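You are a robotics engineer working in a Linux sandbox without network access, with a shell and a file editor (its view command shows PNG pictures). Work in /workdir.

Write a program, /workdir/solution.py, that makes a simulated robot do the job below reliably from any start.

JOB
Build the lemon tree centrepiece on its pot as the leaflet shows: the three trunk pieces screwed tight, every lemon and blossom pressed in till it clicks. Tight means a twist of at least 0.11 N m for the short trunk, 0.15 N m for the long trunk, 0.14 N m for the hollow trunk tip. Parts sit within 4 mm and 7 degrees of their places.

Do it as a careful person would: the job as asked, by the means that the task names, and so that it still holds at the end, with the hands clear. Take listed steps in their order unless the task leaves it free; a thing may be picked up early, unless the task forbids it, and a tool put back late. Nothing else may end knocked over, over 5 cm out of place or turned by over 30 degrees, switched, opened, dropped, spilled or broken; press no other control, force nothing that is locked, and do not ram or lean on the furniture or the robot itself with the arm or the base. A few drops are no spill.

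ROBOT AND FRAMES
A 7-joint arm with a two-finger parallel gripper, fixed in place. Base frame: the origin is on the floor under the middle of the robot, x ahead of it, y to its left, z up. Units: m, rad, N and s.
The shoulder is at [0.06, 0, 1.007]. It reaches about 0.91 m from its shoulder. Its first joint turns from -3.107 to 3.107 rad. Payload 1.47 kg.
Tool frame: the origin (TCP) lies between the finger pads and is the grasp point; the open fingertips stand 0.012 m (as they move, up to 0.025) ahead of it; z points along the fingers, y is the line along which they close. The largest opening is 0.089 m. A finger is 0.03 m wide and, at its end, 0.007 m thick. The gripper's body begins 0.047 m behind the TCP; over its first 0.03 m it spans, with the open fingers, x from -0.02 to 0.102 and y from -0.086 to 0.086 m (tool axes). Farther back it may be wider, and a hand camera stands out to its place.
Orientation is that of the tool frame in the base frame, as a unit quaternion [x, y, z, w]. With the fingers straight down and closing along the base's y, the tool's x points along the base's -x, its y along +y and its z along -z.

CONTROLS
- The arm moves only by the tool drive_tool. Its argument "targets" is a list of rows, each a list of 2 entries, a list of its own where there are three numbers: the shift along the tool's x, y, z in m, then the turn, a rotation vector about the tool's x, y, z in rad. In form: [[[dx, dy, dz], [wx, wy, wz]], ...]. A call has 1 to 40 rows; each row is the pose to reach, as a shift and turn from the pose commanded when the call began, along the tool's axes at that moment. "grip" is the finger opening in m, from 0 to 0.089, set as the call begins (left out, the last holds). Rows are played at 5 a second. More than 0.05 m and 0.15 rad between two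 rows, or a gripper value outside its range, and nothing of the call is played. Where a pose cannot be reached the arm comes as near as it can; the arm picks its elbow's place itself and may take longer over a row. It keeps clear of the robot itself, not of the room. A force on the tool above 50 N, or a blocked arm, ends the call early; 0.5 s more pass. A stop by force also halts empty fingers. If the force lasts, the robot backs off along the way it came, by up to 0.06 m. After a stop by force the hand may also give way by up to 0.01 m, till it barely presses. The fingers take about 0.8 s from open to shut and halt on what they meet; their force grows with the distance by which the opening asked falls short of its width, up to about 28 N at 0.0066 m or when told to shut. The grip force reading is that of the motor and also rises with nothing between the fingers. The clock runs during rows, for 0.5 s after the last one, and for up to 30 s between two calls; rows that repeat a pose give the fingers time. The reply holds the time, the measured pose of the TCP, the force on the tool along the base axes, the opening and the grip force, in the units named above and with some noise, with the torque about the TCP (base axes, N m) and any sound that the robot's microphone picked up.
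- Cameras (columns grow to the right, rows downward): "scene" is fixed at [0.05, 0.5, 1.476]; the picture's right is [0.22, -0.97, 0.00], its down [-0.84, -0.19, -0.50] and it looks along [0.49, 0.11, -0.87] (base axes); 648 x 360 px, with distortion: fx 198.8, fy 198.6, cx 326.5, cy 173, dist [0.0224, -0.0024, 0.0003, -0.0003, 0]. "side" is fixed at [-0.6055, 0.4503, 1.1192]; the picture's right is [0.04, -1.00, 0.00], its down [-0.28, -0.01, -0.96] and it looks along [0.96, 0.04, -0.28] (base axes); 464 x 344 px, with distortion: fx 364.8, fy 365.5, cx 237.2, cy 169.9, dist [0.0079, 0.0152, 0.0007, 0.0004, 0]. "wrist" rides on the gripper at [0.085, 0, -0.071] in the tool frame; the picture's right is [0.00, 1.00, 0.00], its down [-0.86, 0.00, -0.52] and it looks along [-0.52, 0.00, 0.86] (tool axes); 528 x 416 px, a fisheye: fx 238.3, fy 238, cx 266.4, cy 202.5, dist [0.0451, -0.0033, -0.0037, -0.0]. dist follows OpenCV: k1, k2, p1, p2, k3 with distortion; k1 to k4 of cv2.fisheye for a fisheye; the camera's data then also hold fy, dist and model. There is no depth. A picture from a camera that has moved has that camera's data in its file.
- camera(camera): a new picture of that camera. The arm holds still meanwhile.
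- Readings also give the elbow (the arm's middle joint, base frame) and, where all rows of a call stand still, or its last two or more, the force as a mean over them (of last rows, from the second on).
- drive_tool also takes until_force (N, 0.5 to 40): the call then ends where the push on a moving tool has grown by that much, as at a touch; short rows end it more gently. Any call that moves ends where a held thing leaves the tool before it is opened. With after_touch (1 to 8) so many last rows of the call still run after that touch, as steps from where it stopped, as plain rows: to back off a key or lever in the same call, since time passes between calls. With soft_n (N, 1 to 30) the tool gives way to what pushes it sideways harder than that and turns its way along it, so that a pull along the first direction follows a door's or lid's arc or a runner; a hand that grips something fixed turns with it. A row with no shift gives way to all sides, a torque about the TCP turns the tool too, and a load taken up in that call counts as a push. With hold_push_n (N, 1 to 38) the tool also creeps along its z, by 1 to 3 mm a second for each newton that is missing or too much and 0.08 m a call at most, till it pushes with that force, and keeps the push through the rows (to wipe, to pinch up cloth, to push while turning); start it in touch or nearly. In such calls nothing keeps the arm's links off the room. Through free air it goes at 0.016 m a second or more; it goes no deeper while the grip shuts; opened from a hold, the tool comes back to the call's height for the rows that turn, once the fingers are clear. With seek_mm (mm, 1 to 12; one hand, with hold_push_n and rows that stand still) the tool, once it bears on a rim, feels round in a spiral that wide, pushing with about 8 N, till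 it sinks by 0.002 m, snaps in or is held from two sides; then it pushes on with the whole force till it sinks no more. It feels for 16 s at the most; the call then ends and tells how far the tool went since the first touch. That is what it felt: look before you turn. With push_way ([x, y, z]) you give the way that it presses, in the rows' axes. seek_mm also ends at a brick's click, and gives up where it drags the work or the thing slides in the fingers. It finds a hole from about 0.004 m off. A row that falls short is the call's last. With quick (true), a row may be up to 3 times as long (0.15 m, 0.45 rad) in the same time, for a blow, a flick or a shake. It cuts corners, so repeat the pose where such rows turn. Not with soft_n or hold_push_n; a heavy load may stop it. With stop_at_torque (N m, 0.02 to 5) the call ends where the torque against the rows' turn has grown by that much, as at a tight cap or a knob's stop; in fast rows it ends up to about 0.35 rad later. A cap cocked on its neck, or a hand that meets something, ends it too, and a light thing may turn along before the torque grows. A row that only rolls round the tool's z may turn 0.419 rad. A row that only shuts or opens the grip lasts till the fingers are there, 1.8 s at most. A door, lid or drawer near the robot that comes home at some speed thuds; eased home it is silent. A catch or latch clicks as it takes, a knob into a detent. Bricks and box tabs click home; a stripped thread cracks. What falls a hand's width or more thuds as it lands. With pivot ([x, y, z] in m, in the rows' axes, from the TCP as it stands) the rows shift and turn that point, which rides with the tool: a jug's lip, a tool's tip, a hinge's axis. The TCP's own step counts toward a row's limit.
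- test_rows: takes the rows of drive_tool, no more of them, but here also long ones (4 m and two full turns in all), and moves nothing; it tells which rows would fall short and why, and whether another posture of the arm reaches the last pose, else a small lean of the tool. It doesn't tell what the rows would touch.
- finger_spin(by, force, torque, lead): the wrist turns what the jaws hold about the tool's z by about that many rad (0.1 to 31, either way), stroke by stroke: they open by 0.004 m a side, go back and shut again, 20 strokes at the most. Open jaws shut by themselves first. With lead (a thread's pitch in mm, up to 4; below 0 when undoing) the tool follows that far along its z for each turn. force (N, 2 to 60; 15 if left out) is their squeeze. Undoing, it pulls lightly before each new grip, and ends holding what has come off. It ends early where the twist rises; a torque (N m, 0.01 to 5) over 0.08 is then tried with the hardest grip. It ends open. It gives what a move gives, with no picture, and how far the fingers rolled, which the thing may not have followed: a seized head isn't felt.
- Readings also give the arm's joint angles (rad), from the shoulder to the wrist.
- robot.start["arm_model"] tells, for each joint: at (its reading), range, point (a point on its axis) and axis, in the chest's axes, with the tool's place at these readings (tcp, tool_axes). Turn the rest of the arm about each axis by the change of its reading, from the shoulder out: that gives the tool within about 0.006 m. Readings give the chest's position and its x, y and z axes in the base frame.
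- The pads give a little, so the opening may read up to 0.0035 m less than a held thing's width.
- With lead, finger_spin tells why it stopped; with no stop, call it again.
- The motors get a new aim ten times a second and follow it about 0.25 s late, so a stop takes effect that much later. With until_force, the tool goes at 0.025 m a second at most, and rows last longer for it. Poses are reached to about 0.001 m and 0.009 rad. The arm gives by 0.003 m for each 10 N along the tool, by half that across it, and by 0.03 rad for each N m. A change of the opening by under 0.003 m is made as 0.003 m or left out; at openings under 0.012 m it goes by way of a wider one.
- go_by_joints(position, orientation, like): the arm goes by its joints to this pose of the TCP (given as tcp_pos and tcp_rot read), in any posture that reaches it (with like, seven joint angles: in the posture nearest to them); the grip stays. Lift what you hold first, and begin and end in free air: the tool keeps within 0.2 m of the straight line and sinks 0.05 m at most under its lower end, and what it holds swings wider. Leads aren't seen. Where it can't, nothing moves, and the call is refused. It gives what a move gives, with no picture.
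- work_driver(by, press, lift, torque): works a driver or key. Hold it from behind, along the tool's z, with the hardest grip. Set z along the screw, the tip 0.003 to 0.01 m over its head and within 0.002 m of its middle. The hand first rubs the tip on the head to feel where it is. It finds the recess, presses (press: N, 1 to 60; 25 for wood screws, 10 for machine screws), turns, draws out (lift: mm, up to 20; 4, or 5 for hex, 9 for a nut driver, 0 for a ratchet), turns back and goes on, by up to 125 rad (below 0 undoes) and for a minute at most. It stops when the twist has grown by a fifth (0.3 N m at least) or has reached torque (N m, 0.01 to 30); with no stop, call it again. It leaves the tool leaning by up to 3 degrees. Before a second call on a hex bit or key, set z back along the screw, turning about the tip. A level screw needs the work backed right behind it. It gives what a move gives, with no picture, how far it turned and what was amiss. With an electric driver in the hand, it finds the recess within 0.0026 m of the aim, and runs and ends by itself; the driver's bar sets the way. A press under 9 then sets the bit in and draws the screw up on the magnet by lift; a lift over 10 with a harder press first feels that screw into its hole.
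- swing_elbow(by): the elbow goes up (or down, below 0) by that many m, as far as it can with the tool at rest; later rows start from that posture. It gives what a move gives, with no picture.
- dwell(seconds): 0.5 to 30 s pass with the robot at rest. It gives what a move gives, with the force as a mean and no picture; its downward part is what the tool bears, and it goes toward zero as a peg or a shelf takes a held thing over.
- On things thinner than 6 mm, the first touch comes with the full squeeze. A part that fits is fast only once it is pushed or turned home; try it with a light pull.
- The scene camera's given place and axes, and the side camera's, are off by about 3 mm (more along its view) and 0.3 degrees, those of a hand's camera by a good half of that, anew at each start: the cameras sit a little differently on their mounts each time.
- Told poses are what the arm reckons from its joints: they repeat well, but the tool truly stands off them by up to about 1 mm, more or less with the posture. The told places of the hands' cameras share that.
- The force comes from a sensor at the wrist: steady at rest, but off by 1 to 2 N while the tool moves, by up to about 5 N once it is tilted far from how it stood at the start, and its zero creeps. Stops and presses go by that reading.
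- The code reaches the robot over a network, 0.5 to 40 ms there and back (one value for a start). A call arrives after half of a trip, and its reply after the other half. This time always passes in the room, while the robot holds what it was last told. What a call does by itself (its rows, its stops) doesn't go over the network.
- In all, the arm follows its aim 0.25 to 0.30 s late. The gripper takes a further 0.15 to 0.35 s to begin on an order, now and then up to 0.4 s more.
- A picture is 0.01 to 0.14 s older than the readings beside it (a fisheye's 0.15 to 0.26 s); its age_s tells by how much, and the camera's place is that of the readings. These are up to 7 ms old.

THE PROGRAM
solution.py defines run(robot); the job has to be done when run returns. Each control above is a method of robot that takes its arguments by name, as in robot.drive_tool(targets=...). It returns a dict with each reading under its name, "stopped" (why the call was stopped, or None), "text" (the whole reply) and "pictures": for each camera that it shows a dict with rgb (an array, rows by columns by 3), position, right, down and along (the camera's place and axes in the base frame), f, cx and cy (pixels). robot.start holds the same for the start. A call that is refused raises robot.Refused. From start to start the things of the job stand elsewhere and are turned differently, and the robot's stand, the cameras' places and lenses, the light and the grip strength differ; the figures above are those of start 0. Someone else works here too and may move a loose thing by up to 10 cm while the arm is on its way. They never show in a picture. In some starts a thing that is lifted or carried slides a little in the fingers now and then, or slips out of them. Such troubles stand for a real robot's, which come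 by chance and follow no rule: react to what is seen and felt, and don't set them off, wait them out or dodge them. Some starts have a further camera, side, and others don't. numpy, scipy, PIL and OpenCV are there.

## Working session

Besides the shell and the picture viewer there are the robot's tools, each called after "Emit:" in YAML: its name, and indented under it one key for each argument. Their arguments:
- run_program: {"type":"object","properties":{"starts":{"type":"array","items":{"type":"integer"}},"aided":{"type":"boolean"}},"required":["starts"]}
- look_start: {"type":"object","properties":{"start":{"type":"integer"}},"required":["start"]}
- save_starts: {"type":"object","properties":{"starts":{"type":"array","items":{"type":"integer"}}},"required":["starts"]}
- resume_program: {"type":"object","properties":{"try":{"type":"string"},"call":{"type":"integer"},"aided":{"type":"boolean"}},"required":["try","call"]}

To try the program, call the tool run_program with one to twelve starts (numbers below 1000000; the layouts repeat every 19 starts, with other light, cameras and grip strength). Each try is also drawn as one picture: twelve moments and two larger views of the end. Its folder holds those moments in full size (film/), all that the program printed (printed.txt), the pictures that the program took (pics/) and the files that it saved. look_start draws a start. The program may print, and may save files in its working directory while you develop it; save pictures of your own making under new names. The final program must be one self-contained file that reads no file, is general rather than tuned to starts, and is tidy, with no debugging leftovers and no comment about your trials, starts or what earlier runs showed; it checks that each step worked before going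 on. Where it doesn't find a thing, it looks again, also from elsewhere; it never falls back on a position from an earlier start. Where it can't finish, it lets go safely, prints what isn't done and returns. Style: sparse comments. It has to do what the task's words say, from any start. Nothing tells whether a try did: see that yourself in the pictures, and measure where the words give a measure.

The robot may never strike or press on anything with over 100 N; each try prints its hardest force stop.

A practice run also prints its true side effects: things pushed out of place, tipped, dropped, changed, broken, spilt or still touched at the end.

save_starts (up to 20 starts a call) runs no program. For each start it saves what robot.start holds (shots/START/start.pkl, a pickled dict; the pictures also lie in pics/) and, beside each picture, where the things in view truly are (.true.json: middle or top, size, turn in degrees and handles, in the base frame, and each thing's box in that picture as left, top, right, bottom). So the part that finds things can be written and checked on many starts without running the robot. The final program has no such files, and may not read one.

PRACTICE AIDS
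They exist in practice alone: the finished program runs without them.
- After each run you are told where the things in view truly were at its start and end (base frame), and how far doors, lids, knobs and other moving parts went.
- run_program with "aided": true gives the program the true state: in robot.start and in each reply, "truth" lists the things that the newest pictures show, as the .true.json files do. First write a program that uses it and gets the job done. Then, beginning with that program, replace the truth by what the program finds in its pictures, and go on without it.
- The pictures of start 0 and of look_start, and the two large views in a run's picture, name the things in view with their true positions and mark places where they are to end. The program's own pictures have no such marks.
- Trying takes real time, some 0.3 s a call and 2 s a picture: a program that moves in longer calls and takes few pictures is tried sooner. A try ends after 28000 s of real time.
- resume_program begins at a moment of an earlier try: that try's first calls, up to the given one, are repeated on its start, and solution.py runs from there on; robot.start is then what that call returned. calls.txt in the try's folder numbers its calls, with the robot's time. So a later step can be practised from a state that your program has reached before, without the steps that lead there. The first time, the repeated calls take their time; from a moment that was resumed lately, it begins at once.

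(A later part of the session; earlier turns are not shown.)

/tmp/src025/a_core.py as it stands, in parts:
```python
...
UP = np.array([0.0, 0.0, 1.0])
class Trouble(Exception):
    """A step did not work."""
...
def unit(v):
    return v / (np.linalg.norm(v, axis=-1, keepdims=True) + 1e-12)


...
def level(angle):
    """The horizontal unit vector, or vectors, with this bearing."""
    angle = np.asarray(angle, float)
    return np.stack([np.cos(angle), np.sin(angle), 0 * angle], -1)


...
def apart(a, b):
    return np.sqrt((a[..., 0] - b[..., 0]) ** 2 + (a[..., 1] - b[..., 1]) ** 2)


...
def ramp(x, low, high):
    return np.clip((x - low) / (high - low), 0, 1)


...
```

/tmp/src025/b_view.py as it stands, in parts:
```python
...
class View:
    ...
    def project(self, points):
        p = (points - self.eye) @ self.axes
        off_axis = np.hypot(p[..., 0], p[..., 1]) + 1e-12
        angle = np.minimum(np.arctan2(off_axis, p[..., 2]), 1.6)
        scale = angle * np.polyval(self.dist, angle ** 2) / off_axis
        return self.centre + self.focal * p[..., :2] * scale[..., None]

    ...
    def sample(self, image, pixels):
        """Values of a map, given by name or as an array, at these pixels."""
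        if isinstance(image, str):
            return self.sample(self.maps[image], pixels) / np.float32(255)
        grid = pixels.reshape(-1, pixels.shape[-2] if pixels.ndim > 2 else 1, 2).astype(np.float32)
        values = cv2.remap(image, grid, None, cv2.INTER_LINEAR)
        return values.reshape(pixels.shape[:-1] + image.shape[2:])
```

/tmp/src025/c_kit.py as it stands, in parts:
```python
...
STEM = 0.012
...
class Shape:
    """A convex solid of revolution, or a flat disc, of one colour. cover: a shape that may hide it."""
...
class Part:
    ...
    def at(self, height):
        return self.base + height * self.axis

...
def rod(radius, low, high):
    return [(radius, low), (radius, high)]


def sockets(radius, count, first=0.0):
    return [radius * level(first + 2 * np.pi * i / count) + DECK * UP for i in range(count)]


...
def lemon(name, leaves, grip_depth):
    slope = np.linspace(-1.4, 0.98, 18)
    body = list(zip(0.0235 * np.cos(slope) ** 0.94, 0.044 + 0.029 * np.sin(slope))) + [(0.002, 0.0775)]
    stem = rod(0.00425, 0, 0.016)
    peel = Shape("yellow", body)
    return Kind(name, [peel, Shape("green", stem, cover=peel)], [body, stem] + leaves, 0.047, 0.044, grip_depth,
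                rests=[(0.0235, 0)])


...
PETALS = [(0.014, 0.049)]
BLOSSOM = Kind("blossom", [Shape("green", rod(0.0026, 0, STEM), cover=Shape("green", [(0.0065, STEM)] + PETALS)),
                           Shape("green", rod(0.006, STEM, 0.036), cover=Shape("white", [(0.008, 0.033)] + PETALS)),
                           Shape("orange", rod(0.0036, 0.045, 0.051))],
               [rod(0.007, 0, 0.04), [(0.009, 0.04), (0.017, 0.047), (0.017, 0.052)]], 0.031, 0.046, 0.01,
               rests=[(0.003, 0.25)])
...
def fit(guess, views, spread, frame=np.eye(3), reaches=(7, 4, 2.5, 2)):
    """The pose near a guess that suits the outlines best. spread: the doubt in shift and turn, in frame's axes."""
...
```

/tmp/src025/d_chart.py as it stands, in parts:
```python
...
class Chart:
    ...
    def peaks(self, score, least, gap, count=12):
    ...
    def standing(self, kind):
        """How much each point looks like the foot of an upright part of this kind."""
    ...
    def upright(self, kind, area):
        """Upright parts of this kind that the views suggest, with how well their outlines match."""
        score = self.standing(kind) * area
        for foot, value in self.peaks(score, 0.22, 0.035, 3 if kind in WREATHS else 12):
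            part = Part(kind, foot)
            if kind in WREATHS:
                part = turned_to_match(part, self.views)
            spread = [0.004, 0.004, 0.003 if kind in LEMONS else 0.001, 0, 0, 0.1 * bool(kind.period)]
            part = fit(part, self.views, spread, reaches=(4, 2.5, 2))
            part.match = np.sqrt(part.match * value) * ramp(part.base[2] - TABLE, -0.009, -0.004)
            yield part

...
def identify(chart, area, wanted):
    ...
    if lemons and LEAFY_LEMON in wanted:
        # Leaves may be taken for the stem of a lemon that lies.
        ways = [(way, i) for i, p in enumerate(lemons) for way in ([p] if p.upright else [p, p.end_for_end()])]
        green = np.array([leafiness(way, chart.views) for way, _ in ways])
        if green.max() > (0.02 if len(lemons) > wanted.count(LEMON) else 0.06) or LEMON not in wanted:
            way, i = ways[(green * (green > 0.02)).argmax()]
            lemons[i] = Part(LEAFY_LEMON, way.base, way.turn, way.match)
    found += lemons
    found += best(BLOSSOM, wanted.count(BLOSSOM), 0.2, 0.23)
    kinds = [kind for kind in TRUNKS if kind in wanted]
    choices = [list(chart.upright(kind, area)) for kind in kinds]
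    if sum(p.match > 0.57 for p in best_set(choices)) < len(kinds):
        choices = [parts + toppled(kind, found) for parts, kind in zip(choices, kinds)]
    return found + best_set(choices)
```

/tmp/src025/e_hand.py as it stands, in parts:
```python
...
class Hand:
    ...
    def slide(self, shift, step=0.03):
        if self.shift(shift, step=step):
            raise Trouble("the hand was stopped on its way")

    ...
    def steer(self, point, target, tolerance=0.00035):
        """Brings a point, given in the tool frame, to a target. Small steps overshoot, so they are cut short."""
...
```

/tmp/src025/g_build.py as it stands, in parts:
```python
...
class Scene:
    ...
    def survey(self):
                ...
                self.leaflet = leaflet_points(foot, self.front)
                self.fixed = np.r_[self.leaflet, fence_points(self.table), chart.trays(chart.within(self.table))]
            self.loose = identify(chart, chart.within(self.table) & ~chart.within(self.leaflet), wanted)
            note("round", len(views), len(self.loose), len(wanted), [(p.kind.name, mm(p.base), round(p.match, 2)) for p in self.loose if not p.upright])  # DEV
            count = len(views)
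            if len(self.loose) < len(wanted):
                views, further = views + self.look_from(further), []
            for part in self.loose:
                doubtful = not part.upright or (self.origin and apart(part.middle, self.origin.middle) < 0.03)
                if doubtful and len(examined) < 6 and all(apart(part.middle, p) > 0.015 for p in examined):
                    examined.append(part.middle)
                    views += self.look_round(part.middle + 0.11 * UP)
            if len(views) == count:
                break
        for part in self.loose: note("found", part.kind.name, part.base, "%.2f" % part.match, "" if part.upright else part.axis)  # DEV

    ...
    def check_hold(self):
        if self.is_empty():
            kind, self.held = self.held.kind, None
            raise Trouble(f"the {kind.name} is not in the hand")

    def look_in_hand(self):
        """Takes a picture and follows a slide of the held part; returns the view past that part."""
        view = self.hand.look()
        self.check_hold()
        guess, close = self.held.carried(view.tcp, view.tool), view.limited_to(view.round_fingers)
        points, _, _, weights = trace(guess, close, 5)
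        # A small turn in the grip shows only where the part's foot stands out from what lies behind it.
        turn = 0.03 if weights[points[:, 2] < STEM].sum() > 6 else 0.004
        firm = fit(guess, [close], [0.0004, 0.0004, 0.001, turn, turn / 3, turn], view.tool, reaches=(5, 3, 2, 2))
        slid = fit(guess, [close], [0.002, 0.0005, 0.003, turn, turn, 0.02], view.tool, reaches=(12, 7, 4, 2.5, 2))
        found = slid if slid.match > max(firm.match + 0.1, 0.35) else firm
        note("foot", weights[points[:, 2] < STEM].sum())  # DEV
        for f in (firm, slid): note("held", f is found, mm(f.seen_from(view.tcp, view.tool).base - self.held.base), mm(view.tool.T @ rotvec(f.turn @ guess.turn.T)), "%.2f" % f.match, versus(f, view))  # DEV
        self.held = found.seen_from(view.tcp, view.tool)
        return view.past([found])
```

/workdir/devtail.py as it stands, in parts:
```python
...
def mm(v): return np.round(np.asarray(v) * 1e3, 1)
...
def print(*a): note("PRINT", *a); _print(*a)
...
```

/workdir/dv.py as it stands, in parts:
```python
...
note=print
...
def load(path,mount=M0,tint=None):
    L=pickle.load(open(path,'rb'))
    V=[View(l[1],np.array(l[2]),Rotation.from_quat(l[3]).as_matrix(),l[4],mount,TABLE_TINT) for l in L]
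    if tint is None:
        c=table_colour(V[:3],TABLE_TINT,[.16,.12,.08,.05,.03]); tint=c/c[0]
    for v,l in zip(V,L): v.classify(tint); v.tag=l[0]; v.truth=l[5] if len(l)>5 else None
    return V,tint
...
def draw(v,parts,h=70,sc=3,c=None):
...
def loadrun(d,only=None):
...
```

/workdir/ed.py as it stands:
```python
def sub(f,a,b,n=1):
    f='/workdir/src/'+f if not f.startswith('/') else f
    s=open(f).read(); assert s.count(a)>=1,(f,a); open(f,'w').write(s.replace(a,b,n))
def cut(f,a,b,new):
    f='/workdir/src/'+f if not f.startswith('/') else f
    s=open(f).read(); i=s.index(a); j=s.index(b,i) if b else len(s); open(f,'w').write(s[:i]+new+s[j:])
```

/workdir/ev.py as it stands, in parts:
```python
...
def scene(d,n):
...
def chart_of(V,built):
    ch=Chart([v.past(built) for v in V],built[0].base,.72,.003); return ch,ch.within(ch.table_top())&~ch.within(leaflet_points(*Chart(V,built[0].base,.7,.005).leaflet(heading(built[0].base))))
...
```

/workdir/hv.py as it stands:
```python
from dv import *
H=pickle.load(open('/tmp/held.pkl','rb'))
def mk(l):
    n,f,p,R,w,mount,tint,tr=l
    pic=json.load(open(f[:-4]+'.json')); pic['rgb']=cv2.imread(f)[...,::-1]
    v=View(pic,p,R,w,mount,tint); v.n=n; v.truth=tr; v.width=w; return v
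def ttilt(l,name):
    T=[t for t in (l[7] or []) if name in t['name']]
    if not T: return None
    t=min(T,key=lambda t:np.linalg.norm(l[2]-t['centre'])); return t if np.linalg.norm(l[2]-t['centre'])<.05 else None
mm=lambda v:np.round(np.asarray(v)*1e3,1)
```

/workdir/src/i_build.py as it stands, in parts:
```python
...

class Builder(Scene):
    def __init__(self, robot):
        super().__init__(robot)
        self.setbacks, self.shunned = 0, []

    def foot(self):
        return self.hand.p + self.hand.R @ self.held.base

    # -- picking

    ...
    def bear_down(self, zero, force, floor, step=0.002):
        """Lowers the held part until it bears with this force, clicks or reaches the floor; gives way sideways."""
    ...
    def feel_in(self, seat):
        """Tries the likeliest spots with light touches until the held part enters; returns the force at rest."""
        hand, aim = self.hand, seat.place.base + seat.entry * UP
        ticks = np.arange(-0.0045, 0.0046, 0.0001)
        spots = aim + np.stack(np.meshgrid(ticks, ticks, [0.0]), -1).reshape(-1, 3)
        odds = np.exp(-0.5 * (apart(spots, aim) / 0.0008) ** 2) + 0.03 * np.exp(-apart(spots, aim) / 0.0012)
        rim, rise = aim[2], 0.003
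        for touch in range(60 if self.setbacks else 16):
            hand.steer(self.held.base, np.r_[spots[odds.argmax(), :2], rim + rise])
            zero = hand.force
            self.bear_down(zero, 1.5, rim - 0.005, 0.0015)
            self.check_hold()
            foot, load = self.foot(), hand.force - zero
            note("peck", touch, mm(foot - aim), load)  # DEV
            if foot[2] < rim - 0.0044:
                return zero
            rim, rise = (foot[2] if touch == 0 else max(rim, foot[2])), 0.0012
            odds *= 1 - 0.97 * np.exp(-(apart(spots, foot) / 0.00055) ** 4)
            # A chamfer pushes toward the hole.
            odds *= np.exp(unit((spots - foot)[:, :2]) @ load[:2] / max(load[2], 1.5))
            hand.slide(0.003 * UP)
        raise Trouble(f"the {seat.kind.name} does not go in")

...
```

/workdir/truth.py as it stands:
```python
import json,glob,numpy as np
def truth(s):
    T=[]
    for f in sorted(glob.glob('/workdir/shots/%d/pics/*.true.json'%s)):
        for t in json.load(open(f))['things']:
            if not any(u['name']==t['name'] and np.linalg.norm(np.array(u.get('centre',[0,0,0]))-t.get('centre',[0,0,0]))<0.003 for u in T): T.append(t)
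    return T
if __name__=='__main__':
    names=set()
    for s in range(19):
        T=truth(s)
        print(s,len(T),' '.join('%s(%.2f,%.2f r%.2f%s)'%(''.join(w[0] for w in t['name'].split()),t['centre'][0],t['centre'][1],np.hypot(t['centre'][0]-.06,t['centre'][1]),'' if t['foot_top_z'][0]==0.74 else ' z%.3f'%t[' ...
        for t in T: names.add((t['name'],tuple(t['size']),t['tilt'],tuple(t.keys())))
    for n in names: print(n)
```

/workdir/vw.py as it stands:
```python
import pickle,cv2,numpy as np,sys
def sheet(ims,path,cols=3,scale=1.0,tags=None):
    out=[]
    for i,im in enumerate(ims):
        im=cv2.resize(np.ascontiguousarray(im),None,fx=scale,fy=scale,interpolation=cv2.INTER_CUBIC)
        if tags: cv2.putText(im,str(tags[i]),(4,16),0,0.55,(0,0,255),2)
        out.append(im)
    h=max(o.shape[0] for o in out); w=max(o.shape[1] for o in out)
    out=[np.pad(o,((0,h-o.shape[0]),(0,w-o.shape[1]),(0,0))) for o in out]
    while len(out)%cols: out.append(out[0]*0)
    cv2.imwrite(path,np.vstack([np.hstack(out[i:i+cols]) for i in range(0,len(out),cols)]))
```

```bash
cd /workdir && cat pecks.py && echo ------ && cat hopt.py && echo ----- && cat ed.py && cat sh.sh && ls
```

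```text
import re,glob,numpy as np,cv2,pickle
S=[]
for d in sorted(glob.glob('runs/02[145]*')):
    seq=[]
    for l in open(d+'/log.txt'):
        m=re.match(r'#(\d+) peck (\d+) \[(.*?)\] \[(.*?)\]',l)
        if ' plan ' in l: kind=l.split('plan ')[1].split(' [')[0]
        if m:
            if m.group(2)=='0': seq=[]
            seq.append(np.array((m.group(3)+' '+m.group(4)).split(),float))
        m=re.match(r'#(\d+) down \[(.*?)\]',l)
        if m: S.append((d[5:],kind,np.array(seq),np.array(m.group(2).split(),float)))
pickle.dump(S,open('/tmp/pecks.pkl','wb'))
ims=[]
for K in ('lemon','blossom','leafy lemon'):
    a=np.full((400,400,3),255,np.uint8); b=a.copy()
    for d,kind,seq,hole in S:
        if kind!=K: continue
        if len(seq)>2: rim=np.quantile(seq[:-1,2],.7)
        for i,p in enumerate(seq):
            v=hole[:2]-p[:2]; r=np.linalg.norm(v)
            if i==len(seq)-1: cv2.circle(a,(int(r*100),390-int(np.random.rand()*20)),2,(0,160,0),-1); continue
            if len(seq)<=2: cv2.circle(a,(int(r*100),10+int(np.random.rand()*10)),2,(255,0,0),-1); continue
            sunk=rim-p[2]; cv2.circle(a,(int(r*100),int(100+sunk*100)),2,(0,0,255),-1)
            f=p[3:5]/p[5]; cv2.circle(b,(int(200+200*f@v/r),int(100+sunk*100)),2,(0,0,255) if r<1.3 else (255,0,0),-1)
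    for im in a,b:
        for t in range(0,400,100): cv2.line(im,(t,0),(t,400),(200,200,200)); cv2.line(im,(0,t),(400,t),(200,200,200))
    cv2.putText(a,K,(200,50),0,.6,(0,0,0),2); ims.append(np.vstack([a,b]))
cv2.imwrite('v/a.png',np.hstack(ims))
------
from hv import *
import dv,sys
C=[]
for c in H:
    looks=[l for l,(d,p) in zip(c['looks'],c['deltas']) if p==0]
    V=[mk(l) for l in looks]; C.append((c,[v.limited_to(v.round_fingers) for v in V]))
def remodel(ch=0.,chb=0.):
    for K in LEMONS:
        s=K.shapes[1]; s.profile=[(.00425-ch,0),(.00425,ch),(.00425,.016)]; s.__post_init__()
    s=BLOSSOM.shapes[0]; s.profile=[(.0026-chb,0),(.0026,chb),(.0026,STEM)]; s.__post_init__()
def look(held,v,last,xy=.0004,z=.0004,loose=.03,pitch=.01,force=False,thr=6,gain=.1,reach=(5,3,2,2),sp=None):
    g=held.carried(v.tcp,v.tool); P,_,_,W=trace(g,v,5); clear=W[P[:,2]<STEM].sum()>thr or (force and last); t=loose if clear else .004
    firm=fit(g,[v],[xy,xy,z,t,pitch if clear else .0013,t],v.tool,reaches=reach)
    slid=fit(g,[v],[.002,.0005,.003,t,t if sp is None else min(sp,t),.02],v.tool,reaches=(12,7,4,2.5,2))
    return (slid if slid.match>max(firm.match+gain,.35) else firm).seen_from(v.tcp,v.tool)
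def test(tag,show=None,**k):
    E={}
    for c,V in C:
        h=Part(KINDS[c['kind']],*c['held'])
        for i,v in enumerate(V): h=look(h,v,i==len(V)-1,**k)
        R=V[-1].tool; e=R@(h.base-c['true']); X=level(bearing(R[:,0])); e=[e@X,e@np.cross(-UP,X),e[2]+c['foot'][2]]
        E.setdefault(c['kind'][:3]+('+' if c['tilt']>.1 and c['kind']=='lemon' else ''),[]).append(e)
        if show and np.hypot(*e[:2])>show: print('  ',c['run'][-2:],c['n0'],c['kind'],c['tilt'],mm(e),'delta',mm(h.base-c['held'][0]))
    A=np.concatenate(list(E.values())); r=np.hypot(*A[:,:2].T)
    print(tag,k,'| rms %.2f >1.3:%d'%(1e3*np.sqrt((r**2).mean()),(r>.0013).sum()),' '.join('%s %s±%s'%(n,mm(np.mean(e,0)),mm(np.std(e,0))) for n,e in E.items()).replace('  ',' ').replace('[ ','['),flush=True)
-----
def sub(f,a,b,n=1):
    f='/workdir/src/'+f if not f.startswith('/') else f
    s=open(f).read(); assert s.count(a)>=1,(f,a); open(f,'w').write(s.replace(a,b,n))
def cut(f,a,b,new):
    f='/workdir/src/'+f if not f.startswith('/') else f
    s=open(f).read(); i=s.index(a); j=s.index(b,i) if b else len(s); open(f,'w').write(s[:i]+new+s[j:])
#!/bin/bash
# sh.sh run from to [all]
awk -v a=$2 -v b=$3 '{n=substr($1,2)+0} n>=a && n<=b' runs/$1/log.txt | if [ -z "$4" ]; then grep -v '   >\|found'; else cat; fi | sed -E 's/ +/ /g; s/\[ /[/g; s/ \]/]/g' | cut -c1-${W:-175}
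build.sh
c1.py
cal0.npy
cam.py
devtail.py
dv.py
ed.py
ev.py
feas.py
feas2.py
g1.py
g2.py
g3.py
hopt.py
hv.py
kin.py
lg.sh
mkheld.py
mkres.py
mock.py
pecks.py
pics
runs
sh.sh
shots
solution.py
src
st.py
start0
stress.py
t1.py
t2.py
t3.py
tr.py
truth.py
v
vw.py
x1.py
x2.py
x3.py
x4.py
x5.py
x6.py
x7.py
x_chaos.py
x_drop.py
xlib.py
```

```bash
cd /workdir && ./sh.sh 025_start72 860 1015 | cut -c1-220 | head -70
```

```text
#866 peck 10 [-0.2 -1.3 -7.2] [1.11 -0.96 0.58]
#871 down [-0.2 -1. -1.2] 4.5200000000000005
#875 pressed [0.2 0. -2.8] [-3.47 -3.02 16.6] 1
#918 tree [-4. -4. -0.5] 0.39131713
#918 round 9 6 7 []
#934 round 13 6 7 []
#946 measure large wreath [-0. -0. -0.] [-0. -0. -3.2] 0.57 [0.497 0.3006 0.844] | true-me [0. -0.5 -2.] tilt 0/0.1
#946 measure long trunk [0.7 -0.5 0.4] [-0.1 -0. 0.] 0.61 [0.4974 0.3001 0.8735] | true-me [0.6 -0.1 -1.5] tilt 0/0.0
#984 tree [-4. 0. -0.5] 0.3858118
#984 round 9 6 7 []
#1000 round 13 7 7 []
#1012 measure large wreath [-0.7 0.4 -0.] [-0. 0. -2.3] 0.51 [0.497 0.3004 0.8439] | true-me [0. -0.4 -1.9] tilt 0/0.1
#1012 measure long trunk [0.7 -0.1 -0.4] [-0.1 0. -0.] 0.64 [0.4973 0.3003 0.8731] | true-me [0.7 -0.4 -1.1] tilt 0/0.0
#1012 plan blossom [0.6973 -0.1218 0.74] score 0.42 tilt 0.30 entry 0.013
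#1012 detours ()
```

```bash
cd /workdir && cat ev.py | head -60; echo ----; cat dv.py | head -60; ./sh.sh 025_start72 0 1020 all | grep -n 'found blossom\|plan blossom' | head -30; ls runs/025_start72 | head
```

```text
"""Checks identify() on the surveys of earlier runs against the truth."""
import sys,re,time,builtins
import dv
from dv import *
G=dv.__dict__; G['note']=lambda *a:None; builtins.mm=lambda v:np.round(np.asarray(v)*1e3,1)
NAME={LEMON:'lemon pick',LEAFY_LEMON:'lemon pick',BLOSSOM:'blossom pick',SHORT_TRUNK:'short trunk',LONG_TRUNK:'long trunk',TRUNK_TIP:'hollow trunk tip',LARGE_WREATH:'large leaf wreath',SMALL_WREATH:'small leaf wreath'}
KIND={v:k for k,v in NAME.items() if k is not LEAFY_LEMON}
MID={LEMON:.037,LEAFY_LEMON:.037,BLOSSOM:.0255,SHORT_TRUNK:.039,LONG_TRUNK:.053,TRUNK_TIP:.023,LARGE_WREATH:.015,SMALL_WREATH:.015}
def surveys(d):
    return [int(n) for n in re.findall(r'#(\d+) tree',open(d+'/log.txt').read())]
def scene(d,n):
    meta=pickle.load(open(d+'/meta.pkl','rb')); ns=surveys(d); prev=max([m for m in ns if m<n],default=0)
    ms=[]
    for m in reversed([m for m in meta if prev<m[0]<=n]):
        if m[1][2]<1.04 or len(ms)==(9 if prev==0 else 13): break
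        ms.append(m[0])
    V=list(loadrun(d,(min(ms),n)).values())
    pot=np.array(re.search(r'mount .*\] \[(.*)\]',open(d+'/log.txt').read()).group(1).split(),float)
    T={}
    for v in V:
        for t in v.truth or []:
            if t['centre'][2]>.7: T[t['name'],tuple(np.round(t['centre'],2))]=t
    T=[t for i,t in enumerate(T.values()) if all(np.linalg.norm(np.subtract(t['centre'],u['centre']))>.008 for u in list(T.values())[:i])]
    built=[Part(POT,pot)]; loose=[]
    for t in T:
        k=KIND[t['name']]; c=np.array(t['centre'])
        if apart(c,pot)<.08 and c[2]>.82 and t['tilt']<10: built.append(Part(k,c-MID[k]*UP,rot(np.radians(t['yaw'])*UP)))
        else: loose.append(t)
    return V,built,loose
def nearest(p,T):
    c=p.at(MID[p.kind]); U=[t for t in T if t['name']==NAME[p.kind]]
    if not U: return None,1
    t=min(U,key=lambda t:np.linalg.norm(c-t['centre'])); return t,np.linalg.norm(c-t['centre'])
def chart_of(V,built):
    ch=Chart([v.past(built) for v in V],built[0].base,.72,.003); return ch,ch.within(ch.table_top())&~ch.within(leaflet_points(*Chart(V,built[0].base,.7,.005).leaflet(heading(built[0].base))))
def check(d,n):
    V,built,T=scene(d,n); t0=time.time(); ch,area=chart_of(V,built); wanted=list(KIT)
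    for p in built[1:]: wanted.remove(p.kind)
    F=identify(ch,area,wanted); out=[]; used=[]
    for p in F:
        t,e=nearest(p,T); tilt=np.degrees(between(p.axis,UP)); ok=e<.009 and abs(tilt-t['tilt'])<25
        if ok: used.append(t)
        if p.kind is LEAFY_LEMON: 
            if ok: out.append('LEAFY?')
        elif not ok: out.append('FALSE %s %s %.2f e%.0f'%(p.kind.name,'up' if p.upright else 'ly',p.match,e*1e3))
        elif not p.upright: out.append('%s~%.2f/%.0f'%(p.kind.name[:7],p.match,e*1e3))
    out+=['MISS %s t%d %s'%(t['name'],t['tilt'],t['centre']) for t in T if t not in used]
    if not any(p.kind is LEAFY_LEMON for p in F) and LEAFY_LEMON in wanted: out.append('MISS leafy')
    print(os.path.basename(d),n,len(V),'%.0fs'%(time.time()-t0),'; '.join(out),flush=True)
if __name__=='__main__':
    for a in sys.argv[1:]:
        pat,_,which=a.partition(':')
        for d in sorted(glob.glob('/workdir/runs/'+pat+'*')):
            ns=surveys(d)
            for n in ([ns[int(i)] for i in which.split(',') if int(i)<len(ns)] if which else ns): check(d,n)
----
import glob,pickle
note=print
exec(''.join(open(f).read() for f in sorted(glob.glob('/workdir/src/[a-z]_*.py'))))
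np.set_printoptions(precision=4,suppress=True,linewidth=200)
from vw import sheet
from truth import truth
M0=np.r_[LENS,rotvec(np.array([[0,1,0],[-SIGHT[2],0,SIGHT[0]],SIGHT]).T)]
def load(path,mount=M0,tint=None):
    L=pickle.load(open(path,'rb'))
    V=[View(l[1],np.array(l[2]),Rotation.from_quat(l[3]).as_matrix(),l[4],mount,TABLE_TINT) for l in L]
    if tint is None:
        c=table_colour(V[:3],TABLE_TINT,[.16,.12,.08,.05,.03]); tint=c/c[0]
    for v,l in zip(V,L): v.classify(tint); v.tag=l[0]; v.truth=l[5] if len(l)>5 else None
    return V,tint
def paint(v):
    o=np.zeros_like(v.rgb)
    for k,c in (('yellow',(0,255,255)),('green',(0,200,0)),('white',(255,255,255)),('brown',(0,0,255)),('table',(110,80,60))): o+=v.maps[k][...,None]/255.*c
    o=np.clip(o,0,255); o[~v.usable]*=.3; return o.astype(np.uint8)
def bgr(v,g=.7): return (255*(v.rgb[...,::-1]/255)**g).astype(np.uint8).copy()
def tri(vs,px):
    A=np.zeros((3,3));b=np.zeros(3)
    for v,p in zip(vs,px):
        d=v.ray(np.array(p,float)); M=np.eye(3)-np.outer(d,d); A+=M; b+=M@v.eye
    X=np.linalg.solve(A,b); return X,[(v.project(X)-p).round(1) for v,p in zip(vs,px)]
def draw(v,parts,h=70,sc=3,c=None):
    if c is None: c=v.project(parts[0].at(parts[0].kind.height/2))
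    x,y=np.clip(c,h,[528-h,416-h]).astype(int); im=cv2.resize(bgr(v)[y-h:y+h,x-h:x+h],None,fx=sc,fy=sc,interpolation=cv2.INTER_CUBIC)
    for p in parts:
        P,N,E,W=trace(p,v,2)
        for q,e,w in zip(v.project(p.base+P@p.turn.T),E,W):
            f=lambda q:tuple((((q-[x-h,y-h]+.5)*sc-.5)*16).round().astype(int).tolist())
            cv2.circle(im,f(q),14,(255,0,0) if w>.4 else (0,0,255),-1,cv2.LINE_AA,4)
    return im
import json,os
def loadrun(d,only=None):
    if not os.path.isdir(d): d=glob.glob('/workdir/runs/*'+d)[-1]
    meta=pickle.load(open(d+'/meta.pkl','rb'))
    files=sorted(glob.glob(d+'/pics/*_wrist.png'),key=lambda f:int(os.path.basename(f).split('_')[0]))[-len(meta):]
    F=dict(zip([m[0] for m in meta],files)); V={}
    for n,p,R,w,mount,tint,tr in meta:
        if only is not None and not only[0]<=n<=only[1]: continue
        pic=json.load(open(F[n][:-4]+'.json')); pic['rgb']=cv2.imread(F[n])[...,::-1]
        v=View(pic,p,R,w,meta[-1][4],meta[-1][5]); v.n=n; v.truth=tr; v.width=w; V[n]=v
    return V

KINDS={k.name:k for k in KIT+[POT]} 
def found(d,n):
    import re
    if not os.path.isdir(d): d=glob.glob('/workdir/runs/*'+d)[-1]
    out=[]
    for l in open(d+'/log.txt'):
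        m=re.match(r'#(\d+) found (.*) \[(.*?)\] ',l)
        if m and int(m.group(1))==n: out.append(Part(KINDS[m.group(2)],np.array(m.group(3).split(),float)))
    return out
55:#91 found blossom [0.4854 -0.0062 0.7399] 0.35 
56:#91 found blossom [0.5412 0.1405 0.7401] 0.34 
57:#91 found blossom [0.7906 -0.096 0.7401] 0.21 
642:#610 plan blossom [0.7906 -0.096 0.7401] score 0.62 tilt 0.30 entry 0.013
738:#692 plan blossom [0.5412 0.1405 0.7401] score 0.55 tilt 0.30 entry 0.013
813:#756 plan blossom [0.4854 -0.0062 0.7399] score 0.39 tilt 0.30 entry 0.013
1041:#1000 found blossom [0.6973 -0.1218 0.74] 0.21 
1051:#1012 plan blossom [0.6973 -0.1218 0.74] score 0.42 tilt 0.30 entry 0.013
calls.txt
film
film.png
log.txt
meta.pkl
pics
printed.txt
solution.py
```

```bash
cd /workdir && ./sh.sh 025_start72 0 100 all | grep -v '  >' | tail -32 | cut -c1-140; grep -h 'found blossom' runs/02[1-5]*/log.txt | awk '{for(i=1;i<=NF;i++) if($i ~ /\]$/){print $(i+1);break}}' | sort -n | uniq -c
```

```text
#81 > go_by t115 [330.1 421.3 1059.9] F [0.1 0.1 -0.3] Tz 0.0 w 0.0888 
#84 > drive t123 [551.4 101.2 1058.7] F [0.1 0.3 -0.1] Tz -0.01 w 0.0888 
#85 > go_by t124 [550. 100.3 1060.1] F [0.1 0.2 -0.2] Tz -0.01 w 0.0888 
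#88 > drive t127 [537.8 -147.5 1060.9] F [0.5 0.3 0.2] Tz 0.0 w 0.0888 
#89 > go_by t128 [537.6 -146.9 1060.1] F [-0.1 0.1 0.] Tz 0.0 w 0.0888 
#91 round 13 16 17 []
#91 found large wreath [0.7506 0.2079 0.7413] 0.64 
#91 found small wreath [0.3673 0.5189 0.7405] 0.60 
#91 found lemon [0.3983 0.2115 0.7419] 0.91 
#91 found lemon [0.3526 0.1421 0.7422] 0.89 
#91 found lemon [0.2252 0.5405 0.7413] 0.89 
#91 found lemon [0.3241 0.2532 0.7425] 0.89 
#91 found lemon [0.1027 0.6013 0.7412] 0.88 
#91 found lemon [0.4285 0.3899 0.7418] 0.87 
#91 found lemon [0.3259 0.6353 0.7419] 0.84 
#91 found leafy lemon [0.2269 0.6899 0.7418] 0.71 
#91 found blossom [0.4854 -0.0062 0.7399] 0.35 
#91 found blossom [0.5412 0.1405 0.7401] 0.34 
#91 found blossom [0.7906 -0.096 0.7401] 0.21 
#91 found short trunk [0.6563 0.0778 0.7409] 0.68 
#91 found long trunk [0.5193 0.0362 0.7405] 0.69 
#91 found trunk tip [0.7503 -0.0241 0.7407] 0.74 
#91 plan short trunk [0.6563 0.0778 0.7409] score 1.34 tilt -0.00 entry 0.016
#91 detours ()
#92 > drive 0.044 t137 [537.6 -146.9 1060.] M [0. 0.2 -0.] Tz 0.0 w 0.044 
#93 > drive t141 [592.9 77.9 893.9] F [0. 0.2 0.1] Tz 0.0 w 0.044 
#94 > go_by t142 [592.7 78.2 892.9] F [0.1 0.2 -0.2] Tz 0.01 w 0.044 
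#95 > drive t143 [592.1 77.1 878.] F [0.1 0.1 0.] Tz 0.0 w 0.044 
#97 measure short trunk [-0. 0.4 -0.1] [0. 0. 0.] 0.71 [0.6563 0.0782 0.7408] | true-me [-0.3 -0.2 -0.8] tilt 0/0.0
#97 measure short trunk [-0. 0.4 -0.1] [0. 0. 0.] 0.71 [0.6563 0.0782 0.7408] | true-me [-0.3 -0.2 -0.8] tilt 0/0.0
#98 > drive t145 [657.1 77.9 858.2] F [0. 0.2 -0.3] Tz 0.0 w 0.044 
#99 > go_by t146 [656.8 78.3 858.4] F [0. 0.2 -0.1] Tz 0.0 w 0.044 
      1 0.19
      2 0.21
      1 0.23
      5 0.24
      9 0.25
      6 0.26
      7 0.27
      8 0.28
     10 0.29
     17 0.30
     12 0.31
     17 0.32
     14 0.33
     10 0.34
      7 0.35
     10 0.36
      8 0.37
     12 0.38
     13 0.39
      8 0.40
      6 0.41
      8 0.42
      5 0.43
      3 0.44
     13 0.45
      6 0.46
     10 0.47
      6 0.48
      3 0.49
      3 0.50
      1 0.51
      5 0.52
      4 0.53
      7 0.54
      8 0.55
      4 0.56
      3 0.57
      3 0.58
      1 0.59
      1 0.60
      1 0.61
```

```bash
cd /workdir && cat > /tmp/b72.py <<'EOF'
import sys; sys.path.insert(0,'/workdir')
from ev import *
d='/workdir/runs/025_start72'
for n in (91,934):
    V=list(loadrun(d,(50 if n==91 else 880,n)).values()); V=[v for v in V if v.tcp[2]>1.04]
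    _,built,T=scene(d,n)
    ch,area=chart_of(V,built)
    sc=ch.standing(BLOSSOM)*area
    print(n,len(V))
    for foot,val in ch.peaks(sc,0.05,0.035):
        p=fit(Part(BLOSSOM,foot),ch.views,[.004,.004,.001,0,0,0],reaches=(4,2.5,2))
        i=np.unravel_index(apart(ch.grid,foot).argmin(),sc.shape)
        s=ch.share
        print(foot,'val %.2f match %.2f -> %.2f'%(val,p.match,np.sqrt(val*p.match)),'white %.2f green %.2f orange %.2f ring %.2f gring %.2f'%(s("white", 0.049, (0.005, 0.012))[i],s("green", 0.022, 0.004)[i],s("orange", 0.049, 0.002)[i],s("white", 0.049, (0.021, 0.03))[i],s("green", 0.016, (0.018, 0.03))[i]))
    if n==934:
        p=Part(BLOSSOM,np.array([0.6973,-0.1218,0.74]))
        ims=[draw(v,[p],h=30,sc=4) for v in V if v.sample('usable',v.project(p.at(.03)[None]))>.5]
        sheet(ims,5) if False else None
        while len(ims)%5: ims.append(ims[0]*0)
        cv2.imwrite('v/a.png',np.vstack([np.hstack(ims[i:i+5]) for i in range(0,len(ims),5)]))
EOF
python3 /tmp/b72.py
```

```text
91 11
[ 0.4857 -0.0058  0.74  ] val 0.38 match 0.30 -> 0.34 white 0.66 green 0.17 orange 0.50 ring 0.01 gring 0.00
[0.5397 0.1412 0.74  ] val 0.35 match 0.32 -> 0.34 white 0.52 green 0.30 orange 0.29 ring 0.00 gring 0.00
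[ 0.7887 -0.0958  0.74  ] val 0.28 match 0.14 -> 0.20 white 0.42 green 0.25 orange 0.23 ring 0.02 gring 0.00
[ 0.6957 -0.1228  0.74  ] val 0.27 match 0.12 -> 0.18 white 0.44 green 0.14 orange 0.32 ring 0.00 gring 0.00
[0.1917 0.8252 0.74  ] val 0.11 match 0.05 -> 0.07 white 0.11 green 0.11 orange 0.20 ring 0.17 gring 0.02
[0.6837 0.1712 0.74  ] val 0.08 match 0.03 -> 0.05 white 0.02 green 0.96 orange 0.25 ring 0.01 gring 0.55
[0.4767 0.8612 0.74  ] val 0.07 match 0.07 -> 0.07 white 0.57 green 0.13 orange 0.16 ring 0.67 gring 0.03
[0.6717 0.2222 0.74  ] val 0.07 match 0.08 -> 0.07 white 0.04 green 0.97 orange 0.09 ring 0.02 gring 0.53
[0.1347 0.7712 0.74  ] val 0.06 match 0.03 -> 0.04 white 0.08 green 0.08 orange 0.09 ring 0.20 gring 0.03
[0.7227 0.1232 0.74  ] val 0.06 match 0.10 -> 0.08 white 0.03 green 0.57 orange 0.08 ring 0.02 gring 0.40
[0.3417 0.8492 0.74  ] val 0.06 match 0.04 -> 0.05 white 0.24 green 0.05 orange 0.14 ring 0.48 gring 0.00
[0.7857 0.2042 0.74  ] val 0.06 match 0.09 -> 0.07 white 0.02 green 0.95 orange 0.16 ring 0.01 gring 0.61
934 13
[ 0.6957 -0.1228  0.74  ] val 0.29 match 0.12 -> 0.19 white 0.49 green 0.11 orange 0.46 ring 0.00 gring 0.00
[0.2547 0.6902 0.74  ] val 0.08 match 0.08 -> 0.08 white 0.01 green 0.17 orange 0.38 ring 0.03 gring 0.05
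[0.1377 0.7832 0.74  ] val 0.07 match 0.04 -> 0.05 white 0.14 green 0.08 orange 0.09 ring 0.22 gring 0.04
[0.3057 0.7292 0.74  ] val 0.05 match 0.00 -> 0.01 white 0.52 green 0.09 orange 0.02 ring 0.44 gring 0.04
```

View /workdir/v/a.png

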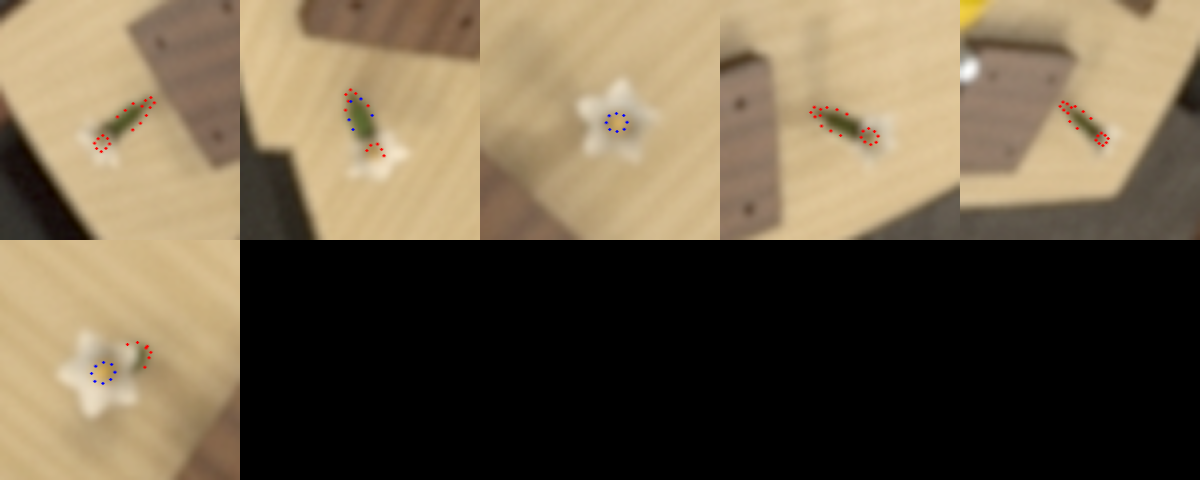

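```bash
cd /workdir && cat > /tmp/pk.py <<'EOF'
import sys; sys.path.insert(0,'/workdir')
from dv import *
S=pickle.load(open('/tmp/pecks.pkl','rb'))
ticks=np.arange(-.0045,.0046,.0001); spots=np.stack(np.meshgrid(ticks,ticks,[0.]),-1).reshape(-1,3); r=np.hypot(*spots[:,:2].T)
prior=np.exp(-.5*(r/.0008)**2)+.03*np.exp(-r/.0012)
def old(feet,loads):
    o=prior.copy()
    for f,l in zip(feet,loads):
        o*=1-.97*np.exp(-(apart(spots,f)/.00055)**4); o*=np.exp(unit((spots-f)[:,:2])@l[:2]/max(l[2],1.5))
    return o
def new(feet,loads,a=.0014,b=.0005,sink=.0009,ms=.00025,ex=.9,er=.00045,k=4,c=.6,pw=1,give=0):
    toward=(spots[:,None]-feet)[...,:2]; gap=np.linalg.norm(toward,axis=-1)
    slope=ramp(-gap,-a,-b); rims=feet[:,2]+give*loads[:,2]+sink*slope; mis=rims-np.median(rims,1,keepdims=True)
    push=(unit(toward)*loads[:,:2]).sum(-1)/np.maximum(loads[:,2],1.5)
    return prior*((1-ex*np.exp(-(gap/er)**4))*np.exp(slope*(k*push-c*slope))/(1+(mis/ms)**2)**pw).prod(1)
def score(f,kinds=None,**k):
    out=[];hit=[]
    for d,kind,seq,hole in S:
        if len(seq)<2 or (kinds and kind not in kinds): continue
        L=[];H=[]
        for n in np.unique(np.linspace(1,len(seq)-1,6).astype(int)):
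            o=f(seq[:n,:3]*1e-3,seq[:n,3:],**k); o/=o.sum(); o=ndimage.gaussian_filter(o.reshape(len(ticks),-1),3).ravel()
            L.append(np.log(o[apart(spots,hole*1e-3).argmin()]*100+1e-4)); H.append(apart(spots[o.argmax()],hole*1e-3)<.0006)
        w=np.sqrt(len(seq)-1); out.append((np.mean(L),np.mean(H),w))
    out=np.array(out); return 'n%d ll %.3f hit %.3f'%(len(out),np.average(out[:,0],weights=out[:,2]),np.average(out[:,1],weights=out[:,2]))
if __name__=='__main__':
  import collections
  print(collections.Counter((k,min(len(s),6)) for d,k,s,h in S).most_common())
  for kinds in (('lemon','leafy lemon'),('blossom',),('short trunk','long trunk','trunk tip'),('large wreath','small wreath')):
    try:
        print(kinds,'old',score(old,kinds),'| new',score(new,kinds))
    except Exception as e: print(kinds,e)
  P=('lemon','leafy lemon','blossom')
  for k in [dict(give=.0003),dict(give=.00055),dict(a=.0017),dict(a=.0012),dict(b=.0003),dict(b=.0007),dict(sink=.0006),dict(sink=.0012),dict(ms=.00015),dict(ms=.0004),dict(ex=.7),dict(ex=.97),dict(er=.0003),dict(er=.0006),dict(k=2),dict(k=6),dict(c=0.2),dict(c=1),dict(pw=.5),dict(pw=2)]:
    print(k,score(new,P,**k))
  print(score(new,P))
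EOF
python3 /tmp/pk.py
```

```text
[(('lemon', 1), 70), (('blossom', 1), 31), (('lemon', 2), 26), (('large wreath', 1), 23), (('blossom', 2), 23), (('short trunk', 1), 21), (('long trunk', 1), 21), (('lemon', 6), 21), (('small wreath', 1), 16), (('trunk tip', 1), 15), (('lemon', 3), 11), (('blossom', 6), 7), (('blossom', 3), 7), (('lemon', 5), 7), (('leafy lemon', 6), 7), (('lemon', 4), 5), (('long trunk', 2), 3), (('leafy lemon', 1), 3), (('short trunk', 2), 2), (('small wreath', 6), 2), (('leafy lemon', 2), 2), (('blossom', 4), 2), (('blossom', 5), 1), (('small wreath', 5), 1), (('trunk tip', 3), 1), (('short trunk', 3), 1), (('large wreath', 2), 1), (('small wreath', 2), 1), (('leafy lemon', 5), 1)]
('lemon', 'leafy lemon') old n80 ll -2.643 hit 0.243 | new n80 ll -2.025 hit 0.441
('blossom',) old n40 ll -2.393 hit 0.331 | new n40 ll -2.040 hit 0.416
('short trunk', 'long trunk', 'trunk tip') old n7 ll -2.074 hit 0.729 | new n7 ll -1.803 hit 0.819
('large wreath', 'small wreath') old n5 ll -2.560 hit 0.207 | new n5 ll -2.554 hit 0.409
{'give': 0.0003} n120 ll -2.114 hit 0.424
{'give': 0.00055} n120 ll -2.223 hit 0.398
{'a': 0.0017} n120 ll -2.005 hit 0.443
{'a': 0.0012} n120 ll -2.076 hit 0.424
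{'b': 0.0003} n120 ll -2.051 hit 0.436
{'b': 0.0007} n120 ll -2.023 hit 0.430
{'sink': 0.0006} n120 ll -2.068 hit 0.445
{'sink': 0.0012} n120 ll -2.054 hit 0.411
{'ms': 0.00015} n120 ll -2.001 hit 0.437
{'ms': 0.0004} n120 ll -2.091 hit 0.425
{'ex': 0.7} n120 ll -2.004 hit 0.456
{'ex': 0.97} n120 ll -2.039 hit 0.436
{'er': 0.0003} n120 ll -1.979 hit 0.459
{'er': 0.0006} n120 ll -2.114 hit 0.431
{'k': 2} n120 ll -2.188 hit 0.400
{'k': 6} n120 ll -1.920 hit 0.453
{'c': 0.2} n120 ll -1.961 hit 0.451
{'c': 1} n120 ll -2.115 hit 0.431
{'pw': 0.5} n120 ll -2.131 hit 0.424
{'pw': 2} n120 ll -1.983 hit 0.437
n120 ll -2.029 hit 0.434
```

```bash
cd /workdir && cat > /tmp/pk2.py <<'EOF'
import sys; sys.path.insert(0,'/tmp')
from pk import *
P=('lemon','leafy lemon','blossom')
base=dict(a=.0016,b=.0005,sink=.0008,ms=.0002,ex=.8,er=.0004,k=6,c=.4,pw=1)
print(score(new,P,**base))
for k in [dict(k=8),dict(k=10),dict(k=8,c=.8),dict(c=0),dict(a=.0019),dict(pw=1.5),dict(ex=.6),dict(ms=.00012),dict(sink=.0006),dict(sink=.001),dict(b=.0008)]:
    print(k,score(new,P,**{**base,**k}))
# long sequences: where does the argmax stand after n touches
for d,kind,seq,hole in S:
    if len(seq)>9:
        e=[]
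        for n in (2,4,6,9,14,25):
            if n<len(seq):
                o=new(seq[:n,:3]*1e-3,seq[:n,3:],**base); o=ndimage.gaussian_filter(o.reshape(len(ticks),-1),3).ravel(); e.append(apart(spots[o.argmax()],hole*1e-3)*1e3)
        print(d,kind,len(seq),hole,np.round(e,1))
EOF
python3 /tmp/pk2.py
```

```text
n120 ll -1.863 hit 0.475
{'k': 8} n120 ll -1.833 hit 0.475
{'k': 10} n120 ll -1.841 hit 0.449
{'k': 8, 'c': 0.8} n120 ll -1.848 hit 0.478
{'c': 0} n120 ll -1.855 hit 0.473
{'a': 0.0019} n120 ll -1.876 hit 0.464
{'pw': 1.5} n120 ll -1.859 hit 0.477
{'ex': 0.6} n120 ll -1.858 hit 0.478
{'ms': 0.00012} n120 ll -1.880 hit 0.475
{'sink': 0.0006} n120 ll -1.910 hit 0.469
{'sink': 0.001} n120 ll -1.851 hit 0.468
{'b': 0.0008} n120 ll -1.858 hit 0.479
024_start52 lemon 24 [-2.   2.   3.1] [3.1 2.4 3.1 1.9 0.8]
024_start53 leafy lemon 22 [ 1.4 -1.8  1.4] [2.6 2.5 0.9 1.2 0.3]
024_start55 small wreath 10 [-1.2  1.1 -1.4] [2.1 0.6 1.9 2.8]
024_start55 lemon 19 [1.6 2.2 2.8] [2.9 3.5 3.8 3.  0.5]
024_start56 blossom 16 [ 1.7  1.6 -0.9] [3.2 1.6 3.1 1.4 0.6]
025_start65 lemon 11 [-0.8  1.1 -1.3] [1.4 0.9 0.9 0.5]
025_start68 lemon 37 [-2.6  2.1  2.7] [3.6 3.8 3.4 3.4 2.3 1.8]
025_start68 leafy lemon 11 [-0.6 -1.4 -0.2] [0.1 0.1 0.1 0.1]
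025_start70 lemon 13 [-0.8  1.3  0.2] [1.9 2.  3.2 3. ]
025_start71 blossom 10 [-0.2  1.   0.3] [1.4 0.6 0.  0.4]
025_start71 lemon 10 [-0.3 -0.2  0.2] [0.1 0.3 0.4 0.7]
025_start72 blossom 11 [-0.2 -1.  -1.2] [1.1 0.9 2.4 0.9]
025_start72 leafy lemon 15 [ 0.7 -1.4  0.3] [1.6 0.6 0.7 0.4 0.1]
```

```bash
cd /workdir && cat > /tmp/pk3.py <<'EOF'
import sys; sys.path.insert(0,'/tmp')
from pk import *
from multiprocessing import Pool
def trial(a):
    f,k,R,seed=a; g=np.random.default_rng(seed); hole=R*level(g.uniform(0,6.3)); bias=g.uniform(0,.2)*level(g.uniform(0,6.3))[:2]; tilt=g.normal(0,.04,2)
    feet,loads=[],[]; o=prior
    for n in range(60):
        t=spots[ndimage.gaussian_filter(o.reshape(len(ticks),-1),3 if f is new else 0).argmax()]+np.r_[g.normal(0,.0003,2),0]
        v=(hole-t)[:2]; r=np.linalg.norm(v)
        if r<.00045: return n+1
        s=ramp(-r,-.0014,-.0005)
        feet.append(np.r_[t[:2],-.0009*s+g.normal(0,.00013)+tilt@t[:2]]); z=g.uniform(1.5,3.5)
        loads.append(np.r_[z*(.3*min(1,2*s)*v/r+bias+g.normal(0,.12,2)),z])
        o=f(np.array(feet),np.array(loads),**k)
    return 60
base=dict(a=.0016,b=.0005,sink=.0009,ms=.0002,ex=.8,er=.0004,k=6,c=.4,pw=1)
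with Pool(4) as P:
  for f,k in [(old,{}),(new,base),(new,{**base,'k':4,'c':.6}),(new,{**base,'c':1.}),(new,{**base,'k':4,'c':.6,'ex':.9})]:
    print(f.__name__,k,[ (R,np.mean(x).round(1),int(np.max(x))) for R in (.0007,.0015,.0025,.0035) for x in [P.map(trial,[(f,k,R,s) for s in range(30)])]],flush=True)
EOF
nproc; OMP_NUM_THREADS=1 timeout 560 python3 /tmp/pk3.py | sed 's/np.float64//g'
```

```text
2
old {} [(0.0007, (3.4), 18), (0.0015, (14.6), 60), (0.0025, (44.7), 60), (0.0035, (54.0), 60)]
new {'a': 0.0016, 'b': 0.0005, 'sink': 0.0009, 'ms': 0.0002, 'ex': 0.8, 'er': 0.0004, 'k': 6, 'c': 0.4, 'pw': 1} [(0.0007, (2.7), 4), (0.0015, (5.4), 10), (0.0025, (12.0), 20), (0.0035, (25.3), 60)]
new {'a': 0.0016, 'b': 0.0005, 'sink': 0.0009, 'ms': 0.0002, 'ex': 0.8, 'er': 0.0004, 'k': 4, 'c': 0.6, 'pw': 1} [(0.0007, (2.6), 4), (0.0015, (5.5), 10), (0.0025, (12.6), 26), (0.0035, (26.1), 60)]
new {'a': 0.0016, 'b': 0.0005, 'sink': 0.0009, 'ms': 0.0002, 'ex': 0.8, 'er': 0.0004, 'k': 6, 'c': 1.0, 'pw': 1} [(0.0007, (2.6), 4), (0.0015, (5.0), 10), (0.0025, (12.7), 60), (0.0035, (21.2), 45)]
new {'a': 0.0016, 'b': 0.0005, 'sink': 0.0009, 'ms': 0.0002, 'ex': 0.9, 'er': 0.0004, 'k': 4, 'c': 0.6, 'pw': 1} [(0.0007, (2.6), 4), (0.0015, (5.5), 10), (0.0025, (12.3), 27), (0.0035, (22.7), 60)]
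```

```bash
cd /workdir && cat > /tmp/e1.py <<'EOF'
import sys; sys.path.insert(0,'/workdir')
from ed import *
sub('i_build.py','''class Builder(Scene):
''','''def likeliest_hole(aim, touches):
    """Where a hole near the aim most likely lies, after these touches (foot, load) that missed it."""
    ticks = np.arange(-0.0045, 0.0046, 0.0001)
    spots = aim + np.stack(np.meshgrid(ticks, ticks, [0.0]), -1)
    feet, loads = map(np.array, zip(*touches))
    gaps = apart(spots, feet)
    # Close to the hole, a chamfer lets the foot sink a little and pushes it inward.
    chamfer = ramp(-gaps, -0.0016, -0.0005)
    rims = feet[:, 2] + 0.0009 * chamfer
    uneven = (rims - np.median(rims, -1, keepdims=True)) / 0.0002
    inward = (unit((spots - feet)[..., :2]) * loads[:, :2]).sum(-1) / np.maximum(loads[:, 2], 1.5)
    missed = 1 - 0.85 * np.exp(-(gaps / 0.0004) ** 4)
    odds = (missed * np.exp(chamfer * (5 * inward - 0.7 * chamfer)) / (1 + uneven ** 2)).prod(-1)
    off = apart(spots[:, :, 0], aim)
    odds *= np.exp(-0.5 * (off / 0.0008) ** 2) + 0.03 * np.exp(-off / 0.0012)
    return spots.reshape(-1, 3)[ndimage.gaussian_filter(odds, 3).argmax()]


class Builder(Scene):
''')
cut('i_build.py','''        ticks = np.arange(-0.0045, 0.0046, 0.0001)
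        spots = aim + np.stack(np.meshgrid(ticks, ticks, [0.0]), -1).reshape''','''        raise Trouble(f"the {seat.kind.name} does not go in")''','''        rim, touches = aim[2], []
        for _ in range(60 if self.setbacks else 24):
            spot, rise = (likeliest_hole(aim, touches), 0.0012) if touches else (aim, 0.003)
            hand.steer(self.held.base, np.r_[spot[:2], rim + rise])
            zero = hand.force
            self.bear_down(zero, 1.5, rim - 0.005, 0.0015)
            self.check_hold()
            note("peck", len(touches), mm(self.foot() - aim), hand.force - zero)  # DEV
            if self.foot()[2] < rim - 0.0044:
                return zero
            touches.append((self.foot(), hand.force - zero))
            rim = max(foot[2] for foot, _ in touches)
            hand.slide(0.003 * UP)
''')
sub('c_kit.py','''def sockets(radius''','''def peg(radius, length):
    return [(radius - 0.0007, 0), (radius, 0.0007), (radius, length)]


def sockets(radius''')
sub('c_kit.py','stem = rod(0.00425, 0, 0.016)','stem = peg(0.00425, 0.016)')
sub('c_kit.py','Shape("green", rod(0.0026, 0, STEM), cover','Shape("green", peg(0.0026, STEM), cover')
sub('g_build.py','[0.0004, 0.0004, 0.001, turn, turn / 3, turn]','[0.0003, 0.0003, 0.0003, turn, turn / 4, turn]')
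sub('d_chart.py','self.peaks(score, 0.22, 0.035,','self.peaks(score, 0.15 if kind is BLOSSOM else 0.22, 0.035,')
sub('d_chart.py','wanted.count(BLOSSOM), 0.2, 0.23)','wanted.count(BLOSSOM), 0.14, 0.23)')
sub('g_build.py','''doubtful = not part.upright or (self.origin and apart(part.middle, self.origin.middle) < 0.03)''','''tried = self.origin and apart(part.middle, self.origin.middle) < 0.03
                doubtful = tried or not part.upright or part.match < 0.2''')
EOF
python3 /tmp/e1.py && grep -n "stem\b" src/c_kit.py && (timeout 560 python3 ev.py 025_start72 025_start63 025_start64 025_start68 2>&1 | tail -20)
```

```text
130:    stem = peg(0.00425, 0.016)
132:    return Kind(name, [peel, Shape("green", stem, cover=peel)], [body, stem] + leaves, 0.047, 0.044, grip_depth,
025_start72 75 9 4s 
025_start72 918 9 3s 
025_start72 984 9 3s FALSE blossom ly 0.20 e1008; MISS blossom pick t0 [0.697, -0.122, 0.765]
025_start63 75 9 2s 
025_start63 1845 9 3s lemon~0.76/4
025_start64 75 9 2s 
025_start68 76 9 2s 
025_start68 1655 9 0s 
```

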